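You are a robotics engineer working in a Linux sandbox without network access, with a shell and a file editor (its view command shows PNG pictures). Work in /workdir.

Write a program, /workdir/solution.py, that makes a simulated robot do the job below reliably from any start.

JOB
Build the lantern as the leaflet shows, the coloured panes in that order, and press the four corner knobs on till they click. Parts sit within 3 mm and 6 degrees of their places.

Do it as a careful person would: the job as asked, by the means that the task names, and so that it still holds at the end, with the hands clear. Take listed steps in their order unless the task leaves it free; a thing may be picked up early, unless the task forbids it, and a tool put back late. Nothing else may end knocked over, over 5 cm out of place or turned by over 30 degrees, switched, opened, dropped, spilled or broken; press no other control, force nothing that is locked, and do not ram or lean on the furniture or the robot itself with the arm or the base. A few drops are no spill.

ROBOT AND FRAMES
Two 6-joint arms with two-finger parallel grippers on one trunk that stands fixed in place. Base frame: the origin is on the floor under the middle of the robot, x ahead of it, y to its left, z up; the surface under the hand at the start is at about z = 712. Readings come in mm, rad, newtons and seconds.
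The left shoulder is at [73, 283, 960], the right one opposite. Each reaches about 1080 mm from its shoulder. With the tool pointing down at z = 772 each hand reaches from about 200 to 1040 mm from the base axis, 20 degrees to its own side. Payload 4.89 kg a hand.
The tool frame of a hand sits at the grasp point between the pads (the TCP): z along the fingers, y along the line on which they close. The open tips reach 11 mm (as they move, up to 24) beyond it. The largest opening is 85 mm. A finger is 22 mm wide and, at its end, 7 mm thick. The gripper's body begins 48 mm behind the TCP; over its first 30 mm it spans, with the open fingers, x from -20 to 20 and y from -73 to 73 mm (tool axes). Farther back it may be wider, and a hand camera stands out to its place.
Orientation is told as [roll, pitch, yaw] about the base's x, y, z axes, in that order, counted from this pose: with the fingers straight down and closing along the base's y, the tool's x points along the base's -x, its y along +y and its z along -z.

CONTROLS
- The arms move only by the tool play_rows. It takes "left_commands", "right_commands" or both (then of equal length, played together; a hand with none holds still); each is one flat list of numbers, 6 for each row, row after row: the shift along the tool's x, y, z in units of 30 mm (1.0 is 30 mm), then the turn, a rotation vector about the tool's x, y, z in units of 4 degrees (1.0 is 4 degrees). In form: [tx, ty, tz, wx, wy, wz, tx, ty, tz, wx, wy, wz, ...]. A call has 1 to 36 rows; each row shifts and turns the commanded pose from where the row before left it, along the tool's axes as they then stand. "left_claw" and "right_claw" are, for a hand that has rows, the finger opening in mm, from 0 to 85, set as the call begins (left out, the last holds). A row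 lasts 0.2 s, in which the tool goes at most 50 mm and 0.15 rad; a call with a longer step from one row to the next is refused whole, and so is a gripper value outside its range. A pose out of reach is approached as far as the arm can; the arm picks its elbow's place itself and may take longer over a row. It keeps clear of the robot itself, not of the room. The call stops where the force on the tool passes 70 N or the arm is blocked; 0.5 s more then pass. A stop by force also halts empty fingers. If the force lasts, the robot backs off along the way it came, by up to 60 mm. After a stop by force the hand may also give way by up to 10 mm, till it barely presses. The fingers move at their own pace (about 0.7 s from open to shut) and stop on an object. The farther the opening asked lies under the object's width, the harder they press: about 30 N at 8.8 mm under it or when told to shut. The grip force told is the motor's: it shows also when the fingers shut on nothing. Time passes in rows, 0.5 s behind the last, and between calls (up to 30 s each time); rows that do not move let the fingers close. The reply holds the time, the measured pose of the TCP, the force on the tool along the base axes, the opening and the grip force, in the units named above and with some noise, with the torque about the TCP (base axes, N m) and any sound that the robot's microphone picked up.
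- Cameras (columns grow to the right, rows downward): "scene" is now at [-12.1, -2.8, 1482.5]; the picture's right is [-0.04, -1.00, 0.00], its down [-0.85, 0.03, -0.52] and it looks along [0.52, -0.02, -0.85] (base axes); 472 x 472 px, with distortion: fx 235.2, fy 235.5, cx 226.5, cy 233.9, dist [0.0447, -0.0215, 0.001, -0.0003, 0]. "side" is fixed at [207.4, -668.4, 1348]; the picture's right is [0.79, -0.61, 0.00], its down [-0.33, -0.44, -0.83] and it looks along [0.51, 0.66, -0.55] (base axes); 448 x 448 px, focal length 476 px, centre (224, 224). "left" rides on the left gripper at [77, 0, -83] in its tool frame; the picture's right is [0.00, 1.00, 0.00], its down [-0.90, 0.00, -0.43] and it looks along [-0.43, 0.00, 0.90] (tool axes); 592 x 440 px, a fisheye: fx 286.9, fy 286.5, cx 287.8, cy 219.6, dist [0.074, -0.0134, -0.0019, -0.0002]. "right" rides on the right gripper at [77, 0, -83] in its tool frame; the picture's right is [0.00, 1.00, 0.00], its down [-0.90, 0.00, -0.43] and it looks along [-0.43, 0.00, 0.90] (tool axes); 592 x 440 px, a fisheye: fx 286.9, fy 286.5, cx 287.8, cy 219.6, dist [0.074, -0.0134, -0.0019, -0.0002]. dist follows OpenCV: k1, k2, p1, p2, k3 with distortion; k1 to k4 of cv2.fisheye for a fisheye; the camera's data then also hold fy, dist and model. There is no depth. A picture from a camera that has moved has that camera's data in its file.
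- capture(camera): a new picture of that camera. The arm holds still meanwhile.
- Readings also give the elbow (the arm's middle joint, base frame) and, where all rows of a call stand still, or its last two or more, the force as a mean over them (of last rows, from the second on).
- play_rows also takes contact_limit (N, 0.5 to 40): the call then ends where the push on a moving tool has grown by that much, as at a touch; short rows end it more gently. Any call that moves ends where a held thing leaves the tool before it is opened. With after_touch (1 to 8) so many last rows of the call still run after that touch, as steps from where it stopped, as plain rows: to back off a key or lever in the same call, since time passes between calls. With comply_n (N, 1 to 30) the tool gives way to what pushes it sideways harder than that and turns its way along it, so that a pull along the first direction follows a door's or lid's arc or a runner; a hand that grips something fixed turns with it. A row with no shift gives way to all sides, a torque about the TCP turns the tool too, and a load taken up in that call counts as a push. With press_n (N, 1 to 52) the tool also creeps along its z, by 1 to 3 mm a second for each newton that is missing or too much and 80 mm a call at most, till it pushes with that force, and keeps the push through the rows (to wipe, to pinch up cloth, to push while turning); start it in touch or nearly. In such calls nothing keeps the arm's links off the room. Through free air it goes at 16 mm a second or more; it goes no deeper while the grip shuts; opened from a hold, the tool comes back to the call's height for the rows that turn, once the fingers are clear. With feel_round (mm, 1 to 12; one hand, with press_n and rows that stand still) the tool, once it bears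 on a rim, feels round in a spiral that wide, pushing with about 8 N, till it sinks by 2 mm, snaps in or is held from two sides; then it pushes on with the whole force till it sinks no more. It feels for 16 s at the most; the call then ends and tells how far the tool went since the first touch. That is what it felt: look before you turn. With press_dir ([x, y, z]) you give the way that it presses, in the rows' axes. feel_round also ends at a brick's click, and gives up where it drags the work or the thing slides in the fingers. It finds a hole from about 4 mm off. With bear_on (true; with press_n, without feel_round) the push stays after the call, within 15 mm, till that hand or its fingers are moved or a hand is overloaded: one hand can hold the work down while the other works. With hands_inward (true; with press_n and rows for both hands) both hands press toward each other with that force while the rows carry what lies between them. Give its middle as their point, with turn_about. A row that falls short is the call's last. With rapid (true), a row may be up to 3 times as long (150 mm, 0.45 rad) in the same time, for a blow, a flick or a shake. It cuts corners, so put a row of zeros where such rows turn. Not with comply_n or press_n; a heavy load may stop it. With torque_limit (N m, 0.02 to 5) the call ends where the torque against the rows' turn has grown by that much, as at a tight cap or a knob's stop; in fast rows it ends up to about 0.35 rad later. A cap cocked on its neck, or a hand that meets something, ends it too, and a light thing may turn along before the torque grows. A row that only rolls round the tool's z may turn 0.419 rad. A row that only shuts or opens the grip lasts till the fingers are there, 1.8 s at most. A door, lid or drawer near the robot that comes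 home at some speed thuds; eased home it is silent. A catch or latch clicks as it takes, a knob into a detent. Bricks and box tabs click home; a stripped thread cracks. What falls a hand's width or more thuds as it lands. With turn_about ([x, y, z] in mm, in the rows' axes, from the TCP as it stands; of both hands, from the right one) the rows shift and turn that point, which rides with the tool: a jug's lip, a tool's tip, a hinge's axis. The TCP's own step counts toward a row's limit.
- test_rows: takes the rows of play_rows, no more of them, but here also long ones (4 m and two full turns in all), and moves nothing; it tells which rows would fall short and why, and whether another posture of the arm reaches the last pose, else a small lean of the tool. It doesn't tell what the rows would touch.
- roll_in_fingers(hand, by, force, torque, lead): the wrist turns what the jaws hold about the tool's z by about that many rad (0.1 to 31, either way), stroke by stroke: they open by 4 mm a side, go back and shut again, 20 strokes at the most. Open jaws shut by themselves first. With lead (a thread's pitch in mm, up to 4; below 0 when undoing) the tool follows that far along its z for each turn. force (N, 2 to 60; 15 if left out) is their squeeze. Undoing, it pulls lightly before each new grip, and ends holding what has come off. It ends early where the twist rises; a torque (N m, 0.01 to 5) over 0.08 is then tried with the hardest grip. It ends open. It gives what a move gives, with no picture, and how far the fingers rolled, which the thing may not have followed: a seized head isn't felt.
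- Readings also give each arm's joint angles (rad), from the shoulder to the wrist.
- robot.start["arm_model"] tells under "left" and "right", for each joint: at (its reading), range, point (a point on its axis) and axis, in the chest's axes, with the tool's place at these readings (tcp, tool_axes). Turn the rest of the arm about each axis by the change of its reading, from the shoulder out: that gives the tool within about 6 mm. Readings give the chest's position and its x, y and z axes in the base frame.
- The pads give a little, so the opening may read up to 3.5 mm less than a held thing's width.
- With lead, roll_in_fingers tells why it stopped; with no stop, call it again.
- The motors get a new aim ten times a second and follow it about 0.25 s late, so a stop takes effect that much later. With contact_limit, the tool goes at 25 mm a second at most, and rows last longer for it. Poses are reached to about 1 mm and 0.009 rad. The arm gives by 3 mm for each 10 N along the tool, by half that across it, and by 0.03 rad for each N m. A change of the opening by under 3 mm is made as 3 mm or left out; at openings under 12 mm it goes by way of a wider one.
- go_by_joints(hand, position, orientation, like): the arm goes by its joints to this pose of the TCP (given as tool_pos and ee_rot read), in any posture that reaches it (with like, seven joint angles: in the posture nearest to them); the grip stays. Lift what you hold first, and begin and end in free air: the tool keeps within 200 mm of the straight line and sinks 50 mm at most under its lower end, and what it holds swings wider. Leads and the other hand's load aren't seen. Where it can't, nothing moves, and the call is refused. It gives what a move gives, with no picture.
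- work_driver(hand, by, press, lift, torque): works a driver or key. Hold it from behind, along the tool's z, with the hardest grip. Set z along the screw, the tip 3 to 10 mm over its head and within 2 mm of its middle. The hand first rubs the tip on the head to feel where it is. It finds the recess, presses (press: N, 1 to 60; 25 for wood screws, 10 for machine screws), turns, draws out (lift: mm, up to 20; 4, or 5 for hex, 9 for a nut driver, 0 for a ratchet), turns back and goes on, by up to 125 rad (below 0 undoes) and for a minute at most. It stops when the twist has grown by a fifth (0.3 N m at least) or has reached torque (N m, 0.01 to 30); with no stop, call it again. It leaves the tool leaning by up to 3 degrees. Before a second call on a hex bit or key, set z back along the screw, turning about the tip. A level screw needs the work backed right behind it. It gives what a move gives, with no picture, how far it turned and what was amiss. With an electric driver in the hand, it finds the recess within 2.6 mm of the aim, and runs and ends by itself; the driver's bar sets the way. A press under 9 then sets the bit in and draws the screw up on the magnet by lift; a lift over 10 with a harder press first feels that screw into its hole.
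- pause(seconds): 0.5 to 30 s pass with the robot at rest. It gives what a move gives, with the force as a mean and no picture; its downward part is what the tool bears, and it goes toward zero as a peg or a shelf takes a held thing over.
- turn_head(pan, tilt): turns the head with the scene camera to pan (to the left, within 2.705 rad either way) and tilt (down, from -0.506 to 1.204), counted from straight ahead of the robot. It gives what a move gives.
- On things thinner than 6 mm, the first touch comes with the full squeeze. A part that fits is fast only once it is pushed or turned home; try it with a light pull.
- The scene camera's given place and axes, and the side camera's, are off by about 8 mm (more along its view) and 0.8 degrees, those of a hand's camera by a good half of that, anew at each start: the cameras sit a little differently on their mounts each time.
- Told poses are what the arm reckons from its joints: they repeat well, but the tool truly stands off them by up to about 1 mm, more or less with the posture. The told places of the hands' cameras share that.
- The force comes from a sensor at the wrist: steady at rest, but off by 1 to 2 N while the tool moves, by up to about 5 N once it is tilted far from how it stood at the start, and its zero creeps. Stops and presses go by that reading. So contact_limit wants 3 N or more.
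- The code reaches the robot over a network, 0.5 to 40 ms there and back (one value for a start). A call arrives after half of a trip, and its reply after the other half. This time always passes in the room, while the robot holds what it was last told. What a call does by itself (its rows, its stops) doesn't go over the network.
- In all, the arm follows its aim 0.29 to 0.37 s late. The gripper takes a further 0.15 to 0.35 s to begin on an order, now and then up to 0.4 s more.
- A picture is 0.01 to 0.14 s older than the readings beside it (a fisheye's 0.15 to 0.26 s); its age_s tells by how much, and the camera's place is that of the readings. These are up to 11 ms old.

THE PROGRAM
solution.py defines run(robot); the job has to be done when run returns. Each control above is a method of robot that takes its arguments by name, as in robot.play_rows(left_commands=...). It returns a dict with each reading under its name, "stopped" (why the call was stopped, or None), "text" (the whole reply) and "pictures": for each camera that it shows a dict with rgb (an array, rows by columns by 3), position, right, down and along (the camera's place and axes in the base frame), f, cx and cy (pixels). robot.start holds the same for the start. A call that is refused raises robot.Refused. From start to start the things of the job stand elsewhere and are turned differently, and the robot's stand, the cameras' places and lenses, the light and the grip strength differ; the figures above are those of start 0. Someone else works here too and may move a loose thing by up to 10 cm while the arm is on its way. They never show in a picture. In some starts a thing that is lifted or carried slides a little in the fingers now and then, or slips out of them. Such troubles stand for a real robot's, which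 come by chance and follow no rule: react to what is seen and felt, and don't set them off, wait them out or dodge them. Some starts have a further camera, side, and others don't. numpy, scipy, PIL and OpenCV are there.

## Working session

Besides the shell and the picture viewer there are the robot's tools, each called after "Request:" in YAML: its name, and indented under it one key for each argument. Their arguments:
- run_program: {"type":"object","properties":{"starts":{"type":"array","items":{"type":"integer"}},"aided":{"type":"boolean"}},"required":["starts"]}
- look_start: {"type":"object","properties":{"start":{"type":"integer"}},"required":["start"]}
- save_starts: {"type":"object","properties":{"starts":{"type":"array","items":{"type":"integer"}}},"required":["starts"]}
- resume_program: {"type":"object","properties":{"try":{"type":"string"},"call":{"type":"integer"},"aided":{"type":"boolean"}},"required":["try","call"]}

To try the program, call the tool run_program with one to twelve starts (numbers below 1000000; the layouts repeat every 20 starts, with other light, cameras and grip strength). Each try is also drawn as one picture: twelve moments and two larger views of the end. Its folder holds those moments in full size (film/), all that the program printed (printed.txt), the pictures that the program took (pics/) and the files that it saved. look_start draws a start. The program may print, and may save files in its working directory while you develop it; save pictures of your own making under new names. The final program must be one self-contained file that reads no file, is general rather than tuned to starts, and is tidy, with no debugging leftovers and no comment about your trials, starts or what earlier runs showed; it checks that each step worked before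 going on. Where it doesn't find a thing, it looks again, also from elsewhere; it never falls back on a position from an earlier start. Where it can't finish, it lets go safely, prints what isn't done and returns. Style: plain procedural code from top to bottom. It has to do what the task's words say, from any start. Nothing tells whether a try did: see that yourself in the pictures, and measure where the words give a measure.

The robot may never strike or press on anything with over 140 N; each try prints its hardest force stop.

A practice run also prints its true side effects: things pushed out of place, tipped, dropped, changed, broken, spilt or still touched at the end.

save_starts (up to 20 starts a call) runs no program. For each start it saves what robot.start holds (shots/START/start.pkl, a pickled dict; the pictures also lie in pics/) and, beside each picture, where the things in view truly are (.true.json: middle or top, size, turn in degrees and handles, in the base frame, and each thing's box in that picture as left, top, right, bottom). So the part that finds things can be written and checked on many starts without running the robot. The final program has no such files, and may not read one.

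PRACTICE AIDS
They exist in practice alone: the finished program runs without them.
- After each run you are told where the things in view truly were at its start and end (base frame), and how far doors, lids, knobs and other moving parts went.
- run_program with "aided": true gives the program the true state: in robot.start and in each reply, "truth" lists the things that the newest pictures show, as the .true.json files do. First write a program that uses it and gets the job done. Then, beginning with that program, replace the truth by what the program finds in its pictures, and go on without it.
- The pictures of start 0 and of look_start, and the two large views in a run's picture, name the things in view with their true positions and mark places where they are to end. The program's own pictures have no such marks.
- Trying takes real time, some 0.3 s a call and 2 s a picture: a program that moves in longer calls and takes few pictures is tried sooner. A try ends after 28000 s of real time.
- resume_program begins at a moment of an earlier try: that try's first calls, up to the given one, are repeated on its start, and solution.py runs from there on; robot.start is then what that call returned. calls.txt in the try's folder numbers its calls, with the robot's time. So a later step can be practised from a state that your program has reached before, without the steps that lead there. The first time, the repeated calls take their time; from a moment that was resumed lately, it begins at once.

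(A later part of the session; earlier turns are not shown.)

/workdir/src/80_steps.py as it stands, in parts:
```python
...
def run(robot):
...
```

Request:
run_program:
  starts: [0,10,3,13]

```text
start 0: the program ran to its end; ended at 1230 s after 775 calls; force stops 0; side effects: none; picture: runs/018_start0/film.png
truly, at the start (base frame, mm): grooved lantern post middle [775.0, 280.0, 778.0], turned -90.0 degrees; grooved lantern post middle [775.0, 210.0, 778.0], turned -90.0 degrees; grooved lantern post middle [700.0, 280.0, 778.0], turned 0.0 degrees; grooved lantern post middle [700.0, 210.0, 778.0], turned 0.0 degrees; red resin pane middle [779.0, -355.0, 763.0], turned -90.0 degrees; yellow resin pane middle [709.0, -220.0, 763.0], turned -90.0 degrees; green resin pane middle [779.0, -220.0, 763.0], turned -90.0 degrees; blue resin pane middle [709.0, -355.0, 763.0], turned -90.0 degrees; battery tea light middle [519.0, -17.0, 735.0], turned -168.0 degrees; lantern top frame middle [590.0, -220.0, 730.0], turned -90.0 degrees; copper lantern roof middle [627.0, -359.0, 744.0], turned -115.0 degrees; corner knob middle [707.0, 165.0, 728.0], turned 160.0 degrees; corner knob middle [570.0, 167.0, 728.0], turned -77.0 degrees; corner knob middle [817.0, 213.0, 722.0], turned -170.0 degrees; corner knob middle [565.0, 264.0, 728.0], turned -115.0 degrees; lantern base middle [705.0, -50.0, 726.0], turned -90.0 degrees
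truly, at the end (base frame, mm): grooved lantern post middle [752.0, -97.0, 782.0], turned -90.0 degrees; grooved lantern post middle [658.0, -98.0, 782.0], turned 180.0 degrees; grooved lantern post middle [752.0, -3.0, 782.0], turned 0.0 degrees; grooved lantern post middle [658.0, -3.0, 782.0], turned 90.0 degrees; red resin pane middle [657.0, -51.0, 779.0], turned -90.0 degrees; yellow resin pane middle [705.0, -98.0, 779.0], turned -180.0 degrees; green resin pane middle [752.0, -50.0, 779.0], turned -90.0 degrees; blue resin pane middle [705.0, -3.0, 779.0], turned 180.0 degrees; battery tea light middle [705.0, -50.0, 747.0], turned 150.0 degrees; lantern top frame middle [704.0, -51.0, 830.0], turned 0.0 degrees; copper lantern roof middle [627.0, -359.0, 744.0], turned -115.0 degrees; corner knob middle [658.0, -98.0, 845.0], turned 161.0 degrees; corner knob middle [583.0, 130.0, 728.0], turned 156.0 degrees; corner knob middle [752.0, -3.0, 845.0], turned 173.0 degrees; corner knob middle [565.0, 264.0, 728.0], turned -115.0 degrees
Not finished: a knob would not go into its place

start 10: the program ran to its end; ended at 820 s after 501 calls; force stops 0; side effects: none; picture: runs/018_start10/film.png
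truly, at the start (base frame, mm): grooved lantern post middle [725.0, 230.0, 778.0], turned -90.0 degrees; grooved lantern post middle [725.0, 160.0, 778.0], turned -90.0 degrees; grooved lantern post middle [650.0, 230.0, 778.0], turned 0.0 degrees; grooved lantern post middle [650.0, 160.0, 778.0], turned 0.0 degrees; red resin pane middle [729.0, -405.0, 763.0], turned -90.0 degrees; yellow resin pane middle [659.0, -270.0, 763.0], turned -90.0 degrees; green resin pane middle [729.0, -270.0, 763.0], turned -90.0 degrees; blue resin pane middle [659.0, -405.0, 763.0], turned -90.0 degrees; battery tea light middle [594.0, 197.0, 736.0], turned -60.0 degrees; lantern top frame middle [540.0, -270.0, 730.0], turned -90.0 degrees; copper lantern roof middle [466.0, -445.0, 743.0], turned 46.0 degrees; corner knob middle [461.0, 100.0, 722.0], turned 133.0 degrees; corner knob middle [513.0, -39.0, 728.0], turned 179.0 degrees; corner knob middle [620.0, 67.0, 728.0], turned 45.0 degrees; corner knob middle [483.0, 37.0, 728.0], turned 45.0 degrees; jute pouch middle [985.0, -442.0, 1022.0], turned -90.0 degrees
truly, at the end (base frame, mm): grooved lantern post middle [702.0, -147.0, 782.0], turned -90.0 degrees; grooved lantern post middle [608.0, -147.0, 782.0], turned -180.0 degrees; grooved lantern post middle [702.0, -52.0, 782.0], turned 0.0 degrees; grooved lantern post middle [607.0, -53.0, 782.0], turned 90.0 degrees; red resin pane middle [607.0, -99.0, 779.0], turned -90.0 degrees; yellow resin pane middle [654.0, -147.0, 779.0], turned -180.0 degrees; green resin pane middle [702.0, -99.0, 779.0], turned -90.0 degrees; blue resin pane middle [655.0, -52.0, 779.0], turned -180.0 degrees; battery tea light middle [654.0, -99.0, 747.0], turned -101.0 degrees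; lantern top frame middle [655.0, -100.0, 830.0], turned 180.0 degrees; copper lantern roof middle [655.0, -99.0, 854.0], turned 90.0 degrees; corner knob middle [702.0, -147.0, 845.0], turned 103.0 degrees; corner knob middle [607.0, -53.0, 845.0], turned -179.0 degrees; corner knob middle [608.0, -147.0, 845.0], turned 28.0 degrees; corner knob middle [702.0, -52.0, 845.0], turned 30.0 degrees
truly, parts that move: left desk unit top drawer slides from 0 (shut) to 313 (open) mm: 0 at the start, 0 to 0 on the way, 0 at the end; middle desk unit top drawer slides from 0 (shut) to 313 (open) mm: 0 at the start, 0 to 0 on the way, 0 at the end
The lantern is built.

start 3: the program ran to its end; ended at 1255 s after 837 calls; force stops 0; side effects: none; picture: runs/018_start3/film.png
truly, at the start (base frame, mm): grooved lantern post middle [825.0, 130.0, 778.0], turned -90.0 degrees; grooved lantern post middle [825.0, 60.0, 778.0], turned -90.0 degrees; grooved lantern post middle [750.0, 130.0, 778.0], turned 0.0 degrees; grooved lantern post middle [750.0, 60.0, 778.0], turned 0.0 degrees; red resin pane middle [829.0, -505.0, 763.0], turned -90.0 degrees; yellow resin pane middle [759.0, -370.0, 763.0], turned -90.0 degrees; green resin pane middle [829.0, -370.0, 763.0], turned -90.0 degrees; blue resin pane middle [759.0, -505.0, 763.0], turned -90.0 degrees; battery tea light middle [662.0, -91.0, 736.0], turned 157.0 degrees; lantern top frame middle [640.0, -370.0, 730.0], turned -90.0 degrees; copper lantern roof middle [611.0, -493.0, 744.0], turned -56.0 degrees; corner knob middle [869.0, 156.0, 722.0], turned 13.0 degrees; corner knob middle [563.0, -40.0, 722.0], turned -178.0 degrees; corner knob middle [564.0, 17.0, 722.0], turned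 40.0 degrees; corner knob middle [543.0, -128.0, 722.0], turned -117.0 degrees; lantern project board middle [715.0, -200.0, 724.0], turned -90.0 degrees
truly, at the end (base frame, mm): grooved lantern post middle [708.0, -152.0, 782.0], turned 0.0 degrees; grooved lantern post middle [708.0, -246.0, 782.0], turned -180.0 degrees; grooved lantern post middle [802.0, -246.0, 782.0], turned -90.0 degrees; grooved lantern post middle [802.0, -152.0, 782.0], turned 1.0 degrees; red resin pane middle [828.0, -505.0, 763.0], turned -90.0 degrees; yellow resin pane middle [758.0, -370.0, 763.0], turned -90.0 degrees; green resin pane middle [828.0, -370.0, 763.0], turned -90.0 degrees; blue resin pane middle [712.0, -505.0, 729.0], turned -90.0 degrees; battery tea light middle [756.0, -199.0, 747.0], turned 158.0 degrees; lantern top frame middle [640.0, -370.0, 730.0], turned -90.0 degrees; copper lantern roof middle [611.0, -493.0, 744.0], turned -56.0 degrees; corner knob middle [869.0, 156.0, 722.0], turned 13.0 degrees; corner knob middle [563.0, -40.0, 722.0], turned -178.0 degrees; corner knob middle [564.0, 17.0, 722.0], turned 40.0 degrees; corner knob middle [543.0, -128.0, 722.0], turned -117.0 degrees; left desk unit top drawer middle [534.0, 383.0, 603.0], slid to 0.0 (shut 0.0, open 313.0)
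truly, parts that move: left desk unit top drawer slides from 0 (shut) to 313 (open) mm: 0 at the start, 0 to 0 on the way, 0 at the end
Not finished: a blue pane would not go into its place

start 13: the program ran to its end; ended at 492 s after 286 calls; force stops 0; side effects: none; picture: runs/018_start13/film.png
truly, at the start (base frame, mm): grooved lantern post middle [825.0, 180.0, 778.0], turned -90.0 degrees; grooved lantern post middle [825.0, 110.0, 778.0], turned -90.0 degrees; grooved lantern post middle [750.0, 180.0, 778.0], turned 0.0 degrees; grooved lantern post middle [750.0, 110.0, 778.0], turned 0.0 degrees; red resin pane middle [829.0, -455.0, 763.0], turned -90.0 degrees; yellow resin pane middle [759.0, -320.0, 763.0], turned -90.0 degrees; green resin pane middle [829.0, -320.0, 763.0], turned -90.0 degrees; blue resin pane middle [759.0, -455.0, 763.0], turned -90.0 degrees; battery tea light middle [747.0, 228.0, 736.0], turned -144.0 degrees; lantern top frame middle [640.0, -320.0, 730.0], turned -90.0 degrees; copper lantern roof middle [561.0, -509.0, 742.0], turned -106.0 degrees; corner knob middle [677.0, 243.0, 722.0], turned 106.0 degrees; corner knob middle [843.0, 239.0, 722.0], turned 23.0 degrees; corner knob middle [657.0, -179.0, 728.0], turned 103.0 degrees; corner knob middle [829.0, -38.0, 728.0], turned 66.0 degrees; lantern project board middle [715.0, -150.0, 724.0], turned -90.0 degrees
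truly, at the end (base frame, mm): grooved lantern post middle [825.0, 180.0, 778.0], turned -90.0 degrees; grooved lantern post middle [802.0, -104.0, 782.0], turned 0.0 degrees; grooved lantern post middle [713.0, 133.0, 727.0], turned 20.0 degrees; grooved lantern post middle [802.0, -197.0, 782.0], turned -90.0 degrees; red resin pane middle [829.0, -455.0, 763.0], turned -90.0 degrees; yellow resin pane middle [759.0, -320.0, 763.0], turned -90.0 degrees; green resin pane middle [829.0, -320.0, 763.0], turned -90.0 degrees; blue resin pane middle [759.0, -455.0, 763.0], turned -90.0 degrees; battery tea light middle [747.0, 228.0, 736.0], turned -144.0 degrees; lantern top frame middle [640.0, -320.0, 730.0], turned -90.0 degrees; copper lantern roof middle [561.0, -509.0, 742.0], turned -105.0 degrees; corner knob middle [677.0, 243.0, 722.0], turned 106.0 degrees; corner knob middle [843.0, 239.0, 722.0], turned 23.0 degrees; corner knob middle [657.0, -179.0, 728.0], turned 103.0 degrees; corner knob middle [829.0, -38.0, 728.0], turned 66.0 degrees; left desk unit top drawer middle [534.0, 433.0, 603.0], slid to 0.0 (shut 0.0, open 313.0)
truly, parts that move: left desk unit top drawer slides from 0 (shut) to 313 (open) mm: 0 at the start, 0 to 0 on the way, 0 at the end
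Not finished: a post would not go into its place
```

```bash
cd /workdir; python3 dev/sum.py 018; grep -h board runs/018*/log.txt
```

```text
0: poL:1 poL:1 poL:2 poL:1 liR:1 blR:1 grR:1 slid[0.5, -0.1, 10.8, 0.1, -0.2, -0.1] AGAIN@220 yellow pane yeR:1 reR:1 slid[3.5, 0.1, 1.7, 0.2, -0.4, -0.1] AGAIN@282 frame frL:1 knL:1 snap knL:1 snap AGAIN@381 knob !!403:stopped in row 5 (right hand): the held thing left the tool; the comma LOST@404 knob 0.0 AGAIN@406 knob AGAIN@520 knob AGAIN@635 knob AGAIN@750 knob AGAIN@773 knob UNFINISHED@773 a knob would not go into its place
3: poR:4 poR:5 poR:2 poL:10 liR:1 AGAIN@329 blue pane AGAIN@432 blue pane AGAIN@547 blue pane AGAIN@682 blue pane AGAIN@810 blue pane !!832:stopped in row 5 (right hand): the held thing left the tool; the comma LOST@833 blue pane 0.0 AGAIN@835 blue pane UNFINISHED@835 a blue pane would not go into its place
10: poL:1 poL:1 poR:13 poL:2 liR:1 blR:1 grR:1 yeR:1 reR:1 frR:1 knL:1 snap knL:1 snap AGAIN@400 knob knR:1 snap knL:1 snap roR:1 DONE 499 t 815.5 cpu 82
13: !!23:None {'left hand out of reach, approached as far as the arm can': 'row poR:1 AGAIN@68 post poL:2 !!121:stopped in row 7 (left hand): the held thing left the tool; the comman LOST@122 post 0.0 AGAIN@124 post AGAIN@156 post AGAIN@188 post AGAIN@220 post AGAIN@252 post AGAIN@284 post UNFINISHED@284 a post would not go into its place
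[33] board [666. -50. 718.   0.   0.   0.] [665.2 -50.8 717.8  -0.    0.    0. ] 0.52
[33] board [614. -99. 718.   0.   0.   0.] [614.2 -99.6 717.8   0.    0.    0. ] 0.53
[33] board [ 714. -150.  718.    0.    0.    0.] [ 714.5 -150.5  717.9   -0.     0.    -0. ] 0.56
[33] board [ 715. -201.  718.    0.    0.   -0.] [ 715.4 -200.8  717.8    0.     0.     0.1] 0.53
```

```bash
cd /workdir
sed -n '/^\[6[0-9]\]/,/^\[160\]/p' runs/018_start13/log.txt | grep -v -E 'lantern|grooves' | cut -c1-170 | sed 's/  */ /g' | head -50; grep -E '^(11[0-9]|12[0-4]) ' runs/018_start13/calls.txt
```

```text
[61] probe [-1 -1] True [-0.49 -0.22 -5.37] [-0.1 0.1 0. ] [ 0.07 -0.09 0.07]
[62] seated False [-0.79 0.18 -0.57] [ 0.1 -0.3 0.5]
[65] check post 0.83 [-0.17 -0.42 -0.02 0.23 -0.28 -0.13]
[65] take post left 8.3 [824.4 111. 812.3 0. -10. -89.4] -> [ 801.4 -102.8 816.5 0. -10. -0.1]
[68] AGAIN post
[77] found post 0.59 [825.2 110.2 729.6 0. -0.2 -1.3]
[83] loose post 0.64 [825.2 110.2 729.3 -0.1 -0.1 0.1]
[83] loose post 0.69 [825.2 110.2 729.2 0.1 -0.1 -89.9]
[83] take post left 8.3 [825.2 111.3 811.7 -0. -10. -89.9] -> [ 801.4 -102.8 816.5 0. -10. -0.1]
[86] loose post 0.65 [824.8 109.5 729.9 -0.1 -0.3 -90.2]
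[89] loose post 0.65 [824.9 109.7 729.5 -0.1 -0.1 -90. ]
[92] gripped 17.9 38.6 [ 0.4 -0.16 0.31] 0.18 -0.15
[97] held post 0.73 [0.73, 0.66] [ 0.66 -0.2 0.39 -0.12 0.2 -0.06]
[99] held post 0.75 [0.75, 0.68] [ 0.57 -0.2 0.38 -0.12 0.3 -0.11]
[102] probe [0 0] False [-0.13 -0.2 -1.76] [ 1.3 0.2 -1.1] [-0.02 -0.09 -0.03]
[104] probe [0 0] True [-0.01 -0.3 -5.16] [-0.1 1.1 -0.4] [-0.02 -0.03 -0.03]
[105] seated False [-0.03 -0.5 0.14] [ 0.7 0.1 -0.5]
[108] check post 0.83 [-0.27 -0.54 -0.22 -0.08 0.02 0.3 ]
[108] take post left 1.7 [749.4 180. 810.7 0. 0. -90.4] -> [ 707.6 -102.4 813.8 0. 0. -0.3]
[112] loose post 0.57 [750.2 180. 730. 0. -0.1 -0.5]
[115] loose post 0.61 [750.2 179.9 729.6 -0.1 -0. -0.4]
[118] gripped 17.9 39.0 [0.31 0.23 0.26] -0.29 0.23
[121] !! stopped in row 7 (left hand): the held thing left the tool; the commanded pose is now the measured one {}
[122] held post -0.0 [-0.0, -0.02] [-0.41 0.02 8.42 -0.03 0.08 0.01]
[122] LOST post 0.0
[124] AGAIN post
[144] found post 0.31 [716.3 108.1 730. -0.3 -0.1 -1.1]
[151] loose post -0.02 [716.8 108.7 730.2 -0. 0. 1.1]
[151] loose post -0.03 [716.9 108.8 730.1 -0. -0. 90.7]
[151] take post right 1.7 [716.9 108.8 811. 0. 0. 0.7] -> [ 708.4 -198. 814.6 0. -0. 90.1]
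[156] loose post 0.03 [718.2 110.5 730. 0.4 -0.1 90. ]
[156] AGAIN post
[176] found post 0.34 [717.8 106.7 730.1 0.5 -0.3 -1.3]
[183] loose post -0.02 [717.8 107.6 730.1 -0.1 -0.4 -0.8]
[183] loose post 0.02 [ 717.6 107.6 730.1 0.2 0.3 -178.4]
[183] take post right 0.9 [717.6 107.6 811. 0. 0. 1.6] -> [ 708.4 -198. 814.6 0. 0. 0.1]
[188] loose post 0.04 [ 718.7 109. 730. 0.2 -0.1 -179.5]
[188] AGAIN post
[208] found post 0.31 [717. 122.1 730. -0.2 -0.3 -0.8]
[215] loose post -0.02 [715.4 124.5 730.2 -0.6 0.2 -1.9]
[215] loose post -0.02 [715.2 124.2 730.2 0.6 0.8 87.7]
[215] take post right 1.7 [715.2 124.2 811.1 0. 0. -2.3] -> [ 708.4 -198. 814.6 0. -0. 90.1]
[220] loose post 0.04 [723. 115.5 730. 0.4 1.1 88.6]
[220] AGAIN post
[240] found post 0.31 [716.9 108.6 730. 0.2 -0.2 -0.2]
[247] loose post -0.02 [716.9 107.7 730. 0.4 0.1 1.7]
[247] loose post 0.01 [ 718.6 104.4 730. -0.2 0. -178.7]
[247] take post right 0.9 [718.6 104.4 810.9 0. 0. 1.3] -> [ 708.4 -198. 814.6 0. 0. 0.1]
[252] loose post 0.03 [ 718.9 110.2 730. -0.2 -0.2 -176.7]
[252] AGAIN post
110 188.9 s play_rows
111 189.9 s play_rows
112 189.9 s capture
113 190.9 s play_rows
114 193.9 s play_rows
115 193.9 s capture
116 195.2 s play_rows
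117 196.4 s play_rows
118 198.8 s play_rows
119 200.9 s play_rows
120 201.9 s play_rows
121 204.0 s play_rows
122 204.0 s capture
123 206.2 s play_rows
124 207.9 s play_rows
```

View /workdir/runs/018_start13/film.png

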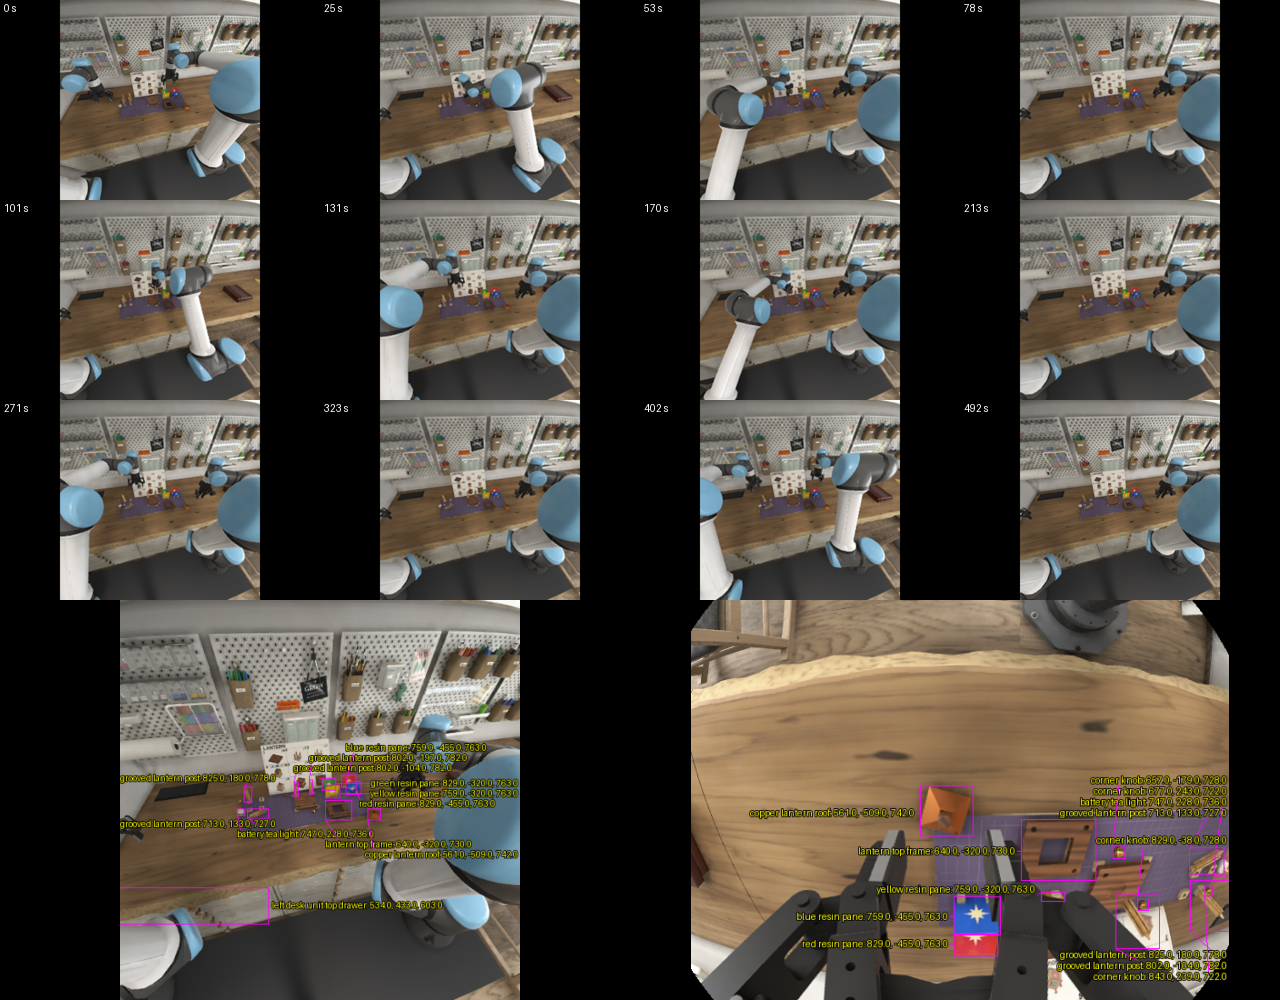

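```bash
cd /workdir; f(){ awk -F'[][]' -v a=$2 -v b=$3 '$2>=a && $2<=b' runs/$1/log.txt | grep -v -E 'lantern|grooves' | cut -c1-150 | sed 's/  */ /g'; }; declare -f f > dev/f.sh; f 018_start0 205 222; echo; f 018_start0 272 283; echo; f 018_start0 372 450; echo ...; f 018_start3 215 262
```

```text
[205] held green pane 0.77 [0.77, 0.71] [ 0.56 -0.05 10.7 0.13 -0.1 -0.07]
[207] held green pane 0.72 [0.72, 0.68] [ 0.47 -0.05 10.78 0.13 -0.2 -0.09]
[211] probe [ 0 -1] True [-0.36 0. -5.99] [ 0.1 -0.4 -0.1] [ 0.31 -0.35 -0.27]
[213] seated False [-0.46 0.3 3.41] [-0.1 -0.8 1.2]
[216] check green pane 0.89 [-0. -0.12 0.08 -0.1 0.02 -0.2 ]
[216] take yellow pane right 1.5 [ 710. -220.8 797.6 0. 0. 90. ] -> [705.4 -98.3 811.7 0.2 -0.2 0.1]
[220] loose yellow pane 0.0 [ 710.1 -220.4 718. -0.2 -0.5 89.7]
[220] AGAIN yellow pane

[274] probe [1 0] True [ 0.59 -0.09 -5.51] [ 1. -1.1 0.4] [ 0.06 -0.07 -0.29]
[276] seated False [-0.47 1.01 -0.22] [ 0. -0.1 0.8]
[279] check red pane 0.84 [ 0. 0.14 -0.05 -0.11 -0.03 0.02]
[279] MARK panes t 450.9 cpu 32
[279] take frame left 1.2 [ 634.3 -220.8 743.7 0. 0. -89.9] -> [705.5 -6.9 843.4 0.1 0.2 0.2]
[282] AGAIN frame

[375] press 12 [0.78 0.22 0.73] [-2.24 0.86 10.25]
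[376] press 20 [0.98 0.12 0.63] [-2.61 0.79 18.29]
[377] !! None {'heard': 'snap'}
[377] press 28 [ 1.88 -0.48 -0.57] [-2.92 0.9 25.98]
[378] take knob right 4.1 [570.3 166.6 744.9 0. 0. 45.1] -> [657.4 -2.7 861.4 0.1 -0. 30.2]
[381] AGAIN knob
[390] found knob 0.71 [570.3 166.8 717.7 -0. 0. 0.4]
[390] take knob right 4.1 [570.3 166.8 744.6 0. 0. 45.4] -> [657.4 -2.7 861.4 0.1 -0. 30.2]
[395] loose knob 0.6 [570.2 166. 717.9 0. -0.1 0.4]
[398] loose knob 0.62 [570.1 166.3 717.9 0.1 -0.1 2.2]
[401] gripped 18.3 29.5 [ 0.54 -1.07 -0.27] -0.08 0.15
[403] !! stopped in row 5 (right hand): the held thing left the tool; the commanded pose is now the measured one {}
[404] held knob 0.0 [0.0, -0.25] [-0.08 -0. -7.85 0. 0. 0. ]
[404] LOST knob 0.0
[406] AGAIN knob
[416] found knob 0.53 [581.5 139.8 718. 0. -0. 0.5]
[416] take knob right 4.1 [581.5 139.8 744.9 0. 0. 45.5] -> [657.4 -3.9 861.5 0. -0. 29.9]
[421] loose knob 0.49 [584.4 138.5 718. 0. -0. 0.4]
[424] loose knob 0.46 [584.3 139.3 717.9 0. 0. 0.9]
[427] gripped 18.3 29.6 [ 0.17 -0.89 -0.05] 0.7 0.0
[431] held knob 0.48 [0.48, 0.39] [ 0.72 0.11 -1.77 -0.06 -0.04 -0. ]
[433] held knob 0.54 [0.54, 0.37] [ 0.62 0.26 -9.47 -0.16 -0.11 0. ]
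[437] probe [ 0 -1] False [-0.06 0.56 7.38] [ 0.3 -0.9 0.3] [ 0.33 0.25 -0.23]
[440] probe [ 0 -1] False [ 0.34 -0.64 7.28] [ 0.8 -1. 0.3] [ 0.33 0.25 -0.23]
[442] probe [0 0] False [ 0.04 -0.74 7.08] [-0.1 -0.7 0.5] [ 0.33 0.25 -0.23]
[445] probe [0 1] False [0.24 0.56 7.48] [ 0.6 -0.8 0.3] [ 0.33 0.25 -0.23]
[448] probe [-1 -1] False [-0.86 -0.54 6.88] [ 0.4 -0.7 0.3] [ 0.33 0.25 -0.23]
...
[215] held light 0.74 [0.76, 0.68] [-0.79 -0.06 0.26 0.58 -0.21 0. ]
[219] probe [1 0] False [ 0.36 0.21 -3.59] [0.8 0.2 0.8] [-0.1 -0.2 -0.16]
[220] seated False [0.36 0.21 0.51] [0.6 0.3 0.8]
[223] check light 0.83 [-0.19 0.05 -0.05 -0.03 0.9 -0.09]
[223] MARK light t 349.2 cpu 25
[223] take blue pane right 1.6 [ 761.4 -507. 796.9 0. 0. -89.8] -> [ 756.3 -152.1 811.9 -0.1 -0.1 -0.4]
[226] loose blue pane 0.62 [ 760.4 -509.9 718. -1.7 0.2 90.7]
[229] loose blue pane 0.65 [ 760.7 -506.6 718. -1.9 0.1 90.2]
[233] gripped 2.6 27.5 [-0.86 0.39 0.84] 0.28 0.79
[237] held blue pane 0.88 [0.88, 0.81] [ 0.68 -0.1 0.83 0.07 0.06 -0.1 ]
[239] held blue pane 0.88 [0.88, 0.8] [ 0.59 -0.11 0.91 0.11 -0.03 -0.08]
[243] probe [0 1] False [-0.04 0.5 1.04] [0.6 0.5 0.9] [ 0.33 -0.05 0.11]
[246] probe [ 0 -1] False [-0.24 -0.4 0.94] [0.8 0. 0.5] [ 0.33 -0.05 0.11]
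[249] probe [1 0] False [ 0.66 -0.6 0.84] [0.2 0.4 0.6] [ 0.33 -0.05 0.11]
[252] probe [-1 1] False [-0.24 0.8 0.74] [0.3 0.1 1.4] [ 0.33 -0.05 0.11]
[255] probe [-1 -1] False [-1.14 -0.9 0.84] [0.1 0.4 0.7] [ 0.33 -0.05 0.11]
[258] probe [3 1] False [1.66 0.7 0.84] [0.3 0.1 0.9] [ 0.33 -0.05 0.11]
[261] probe [-1 -1] False [-0.04 -0.9 0.74] [0.2 0. 0.3] [ 0.33 -0.05 0.11]
```

```bash
cd /workdir; . dev/f.sh; ls -la --time-style=full-iso runs/018_start*/solution.py runs/018_start*/log.txt runs/018_start*/k0[45]*_h.pkl | awk '{print $7,$9}' | cut -c1-8,19-; grep -E 'grooves|loose post|take post' runs/018_start3/log.txt | cut -c1-130 | sed 's/  */ /g' | head -34; grep -E 'probe|held post' runs/018_start3/log.txt | head -34 | cut -c1-110| sed 's/  */ /g'
```

```text
21:48:54 runs/018_start0/k041_post_h.pkl
22:29:09 runs/018_start0/log.txt
21:47:22 runs/018_start0/solution.py
21:48:54 runs/018_start10/k041_post_h.pkl
22:15:18 runs/018_start10/log.txt
21:47:22 runs/018_start10/solution.py
21:49:00 runs/018_start13/k043_post_h.pkl
21:56:57 runs/018_start13/log.txt
21:47:22 runs/018_start13/solution.py
21:49:05 runs/018_start3/k043_post_h.pkl
22:36:26 runs/018_start3/log.txt
21:47:21 runs/018_start3/solution.py
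[38] loose post 0.7 [750.2 59.5 729.5 0. -0.3 -0.3]
[38] grooves [ 0.24 0.12 0. -0.08]
[38] loose post 0.65 [750.1 129.5 729.6 0.1 -0.2 -0.5]
[38] grooves [ 0.16 0.12 0. -0.08]
[38] loose post 0.6 [825. 59.3 729.7 -0. -0.3 0.3]
[38] grooves [ 0.24 -0.08 0. 0.12]
[38] loose post 0.62 [825.1 129.4 729.8 0.1 -0.3 0.7]
[38] grooves [ 0.24 -0.08 0. -0.08]
[38] loose post 0.7 [750.2 59.5 729.5 0. -0.3 -0.3]
[38] grooves [ 0.24 0.12 0. -0.08]
[38] loose post 0.65 [750.1 129.5 729.6 0.1 -0.2 -0.5]
[38] grooves [ 0.16 0.12 0. -0.08]
[38] loose post 0.64 [824.9 59.2 729.7 0.2 -0.1 -89.8]
[38] grooves [ 0.12 0.24 -0.08 0. ]
[38] loose post 0.62 [825.1 129.4 729.8 0.1 -0.3 0.7]
[38] grooves [ 0.24 -0.08 0. -0.08]
[38] take post right 5.0 [750.1 128.3 812.1 0. -10. 89.5] -> [ 801. -247.9 815.5 -0.1 -10.1 0. ]
[43] loose post 0.66 [750.9 129.2 729.9 0.2 -0.1 -0.5]
[46] loose post 0.71 [751. 129.1 729.7 0.4 -0.1 -0.9]
[73] take post right 0.8 [750.2 59.5 810.4 0. 0. -0.3] -> [ 802.3 -153.4 814.2 0. -0. -0.1]
[77] loose post 0.69 [750.1 59. 730. -0.2 -0.3 -0. ]
[80] loose post 0.71 [750.3 59.1 729.9 -0.2 -0.2 0. ]
[111] take post right 7.7 [823.8 59.2 812.1 0. -10. 0.2] -> [ 707.2 -247.2 815.7 0.1 -10. -90.4]
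[114] loose post 0.74 [825.1 59. 729.9 0.3 -0.1 -88.9]
[117] loose post 0.71 [825.1 58.9 730. 0.3 -0.1 -89.3]
[136] take post left 3.2 [825.1 129.4 810.7 0. 0. -89.3] -> [ 708.3 -152.2 814.3 -0.1 -0. -0.2]
[141] loose post 0.55 [825.3 129.7 729.9 -0.4 -0.3 0.2]
[144] loose post 0.57 [825.3 129.5 729.8 -0.5 -0.3 0. ]
[55] held post 0.77 [0.77, 0.69] [-0.41 -0.25 -0.24 -0.19 -0.14 -0.01]
[57] held post 0.77 [0.77, 0.7] [-0.63 -0.26 0.06 -0.18 -0.08 -0.06]
[60] probe [0 0] False [ 0.31 0.34 -1.54] [0.4 0.6 0.9] [0.03 0.15 0.03]
[63] probe [-1 0] False [-0.33 0.14 -1.33] [0.7 0.9 0.1] [0.14 0.15 0.03]
[66] probe [1 0] False [ 0.31 0.24 -1.34] [0.8 0.7 0. ] [0.03 0.15 0.03]
[69] probe [-1 0] True [-0.19 0.24 -5.44] [0.2 0.4 0.7] [0.03 0.15 0.03]
[88] held post 0.84 [0.84, 0.77] [-0.32 -0.23 0.13 -0.05 0.05 -0.1 ]
[90] held post 0.84 [0.84, 0.77] [-0.48 -0.24 0.32 -0.09 0.1 -0.19]
[94] probe [1 0] False [-0.01 0.5 -1.59] [ 0. -0.4 0.2] [ 0.17 0.19 -0.2 ]
[97] probe [ 0 -1] False [-0.31 -0.4 -2.19] [ 0.4 -0.2 -0.1] [ 0.17 0.19 -0.2 ]
[100] probe [1 0] False [ 0.49 -0.6 -1.69] [ 0.3 -0.1 0.4] [ 0.17 0.19 -0.2 ]
[103] probe [0 1] False [ 0.59 0.2 -2.19] [ 0.1 0. -0.2] [ 0.17 0.19 -0.2 ]
[106] probe [-1 0] True [-0.11 0.4 -4.29] [ 0.5 -0.1 0.1] [ 0.17 0.19 -0.2 ]
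[125] held post 0.69 [0.69, 0.62] [ 0.34 -0.18 0.45 0.01 0.03 0.01]
[127] held post 0.67 [0.67, 0.61] [ 0.16 -0.2 0.55 -0.03 0.09 0. ]
[130] probe [0 0] False [-0.04 0.08 -2.05] [-0.9 0.1 0.4] [-0.07 0.11 -0.04]
[132] probe [0 0] True [-0.14 -0.22 -5.05] [-0.8 0.2 -0.2] [-0.07 0.11 -0.04]
[152] held post 0.71 [0.71, 0.65] [ 0.85 -0.16 0.99 0.42 -0.05 -0.05]
[154] held post 0.72 [0.72, 0.66] [ 0.73 -0.12 1.06 0.48 -0.12 -0.02]
[158] probe [-1 1] False [-0.66 -0.25 -0.63] [ 0.9 -0.5 0.7] [-0.17 0.41 -0.23]
[161] probe [1 0] False [0.64 0.42 0.77] [ 0.2 -0.5 0.1] [-0.17 0.3 -0.23]
[164] probe [-1 0] False [-0.16 -0.35 -0.13] [-0.2 -0.4 0.3] [-0.17 0.41 -0.23]
[167] probe [1 0] False [-0.32 -0.28 -0.53] [-0.8 -0.2 0.3] [-0.05 0.29 -0.23]
[169] probe [0 0] False [ 0.14 -0.15 -0.03] [ 0.1 -0.9 -0.2] [-0.17 0.41 -0.23]
[171] probe [0 0] False [ 0.24 -0.28 -0.63] [-0.1 -0.3 -0.6] [-0.17 0.3 -0.23]
[174] probe [-1 0] False [-0.85 -0.64 -1.22] [-0.7 -0.7 0.5] [ 0.17 0.41 -0.11]
[180] held post 0.71 [0.71, 0.66] [ 0.77 -0.08 1.1 0.47 0.16 -0.03]
[182] held post 0.71 [0.71, 0.65] [ 0.71 -0.13 1.14 0.39 0.26 -0.04]
[186] probe [0 1] False [0.45 0.28 0.82] [ 0.1 -0.2 0.2] [0.21 0.2 0.11]
[189] probe [-1 0] False [-0.79 -0.27 -0.59] [-0.2 -0.7 0.7] [ 0.09 0.03 -0.01]
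[192] probe [ 0 -1] True [-0.99 -0.51 -4.99] [ 0.5 -0.4 -0.7] [ 0.09 -0.09 0.11]
[219] probe [1 0] False [ 0.36 0.21 -3.59] [0.8 0.2 0.8] [-0.1 -0.2 -0.16]
[243] probe [0 1] False [-0.04 0.5 1.04] [0.6 0.5 0.9] [ 0.33 -0.05 0.11]
[246] probe [ 0 -1] False [-0.24 -0.4 0.94] [0.8 0. 0.5] [ 0.33 -0.05 0.11]
```

```bash
cd /workdir; ls; wc -l src/*.py; ls dev
```

```text
__pycache__
dev
pics
runs
shots
solution.py
src
start0
truth_list.py
view
   98 src/10_head.py
  172 src/20_shapes.py
  227 src/30_camera.py
   74 src/40_motion.py
  179 src/50_find.py
  178 src/55_plan.py
  127 src/60_survey.py
  277 src/70_handle.py
  103 src/80_steps.py
 1435 total
build.sh
col1.py
col2.py
corr0_left.npy
corr0_right.npy
devlib.py
exp1.py
exp2.py
exp20.py
exp3.py
exp4.py
exp5.py
exp6.py
exp7.py
exp8.py
explib.py
f.sh
hook.py
mont.py
mounts.pkl
mounts2.pkl
o1.py
o10.py
o11.py
o2.py
o3.py
o4.py
o5.py
o6.py
o7.py
o8.py
o9.py
off.py
resume.sh
sum.py
t1.py
t2.py
t3.py
t4.py
t5.py
vis.py
```

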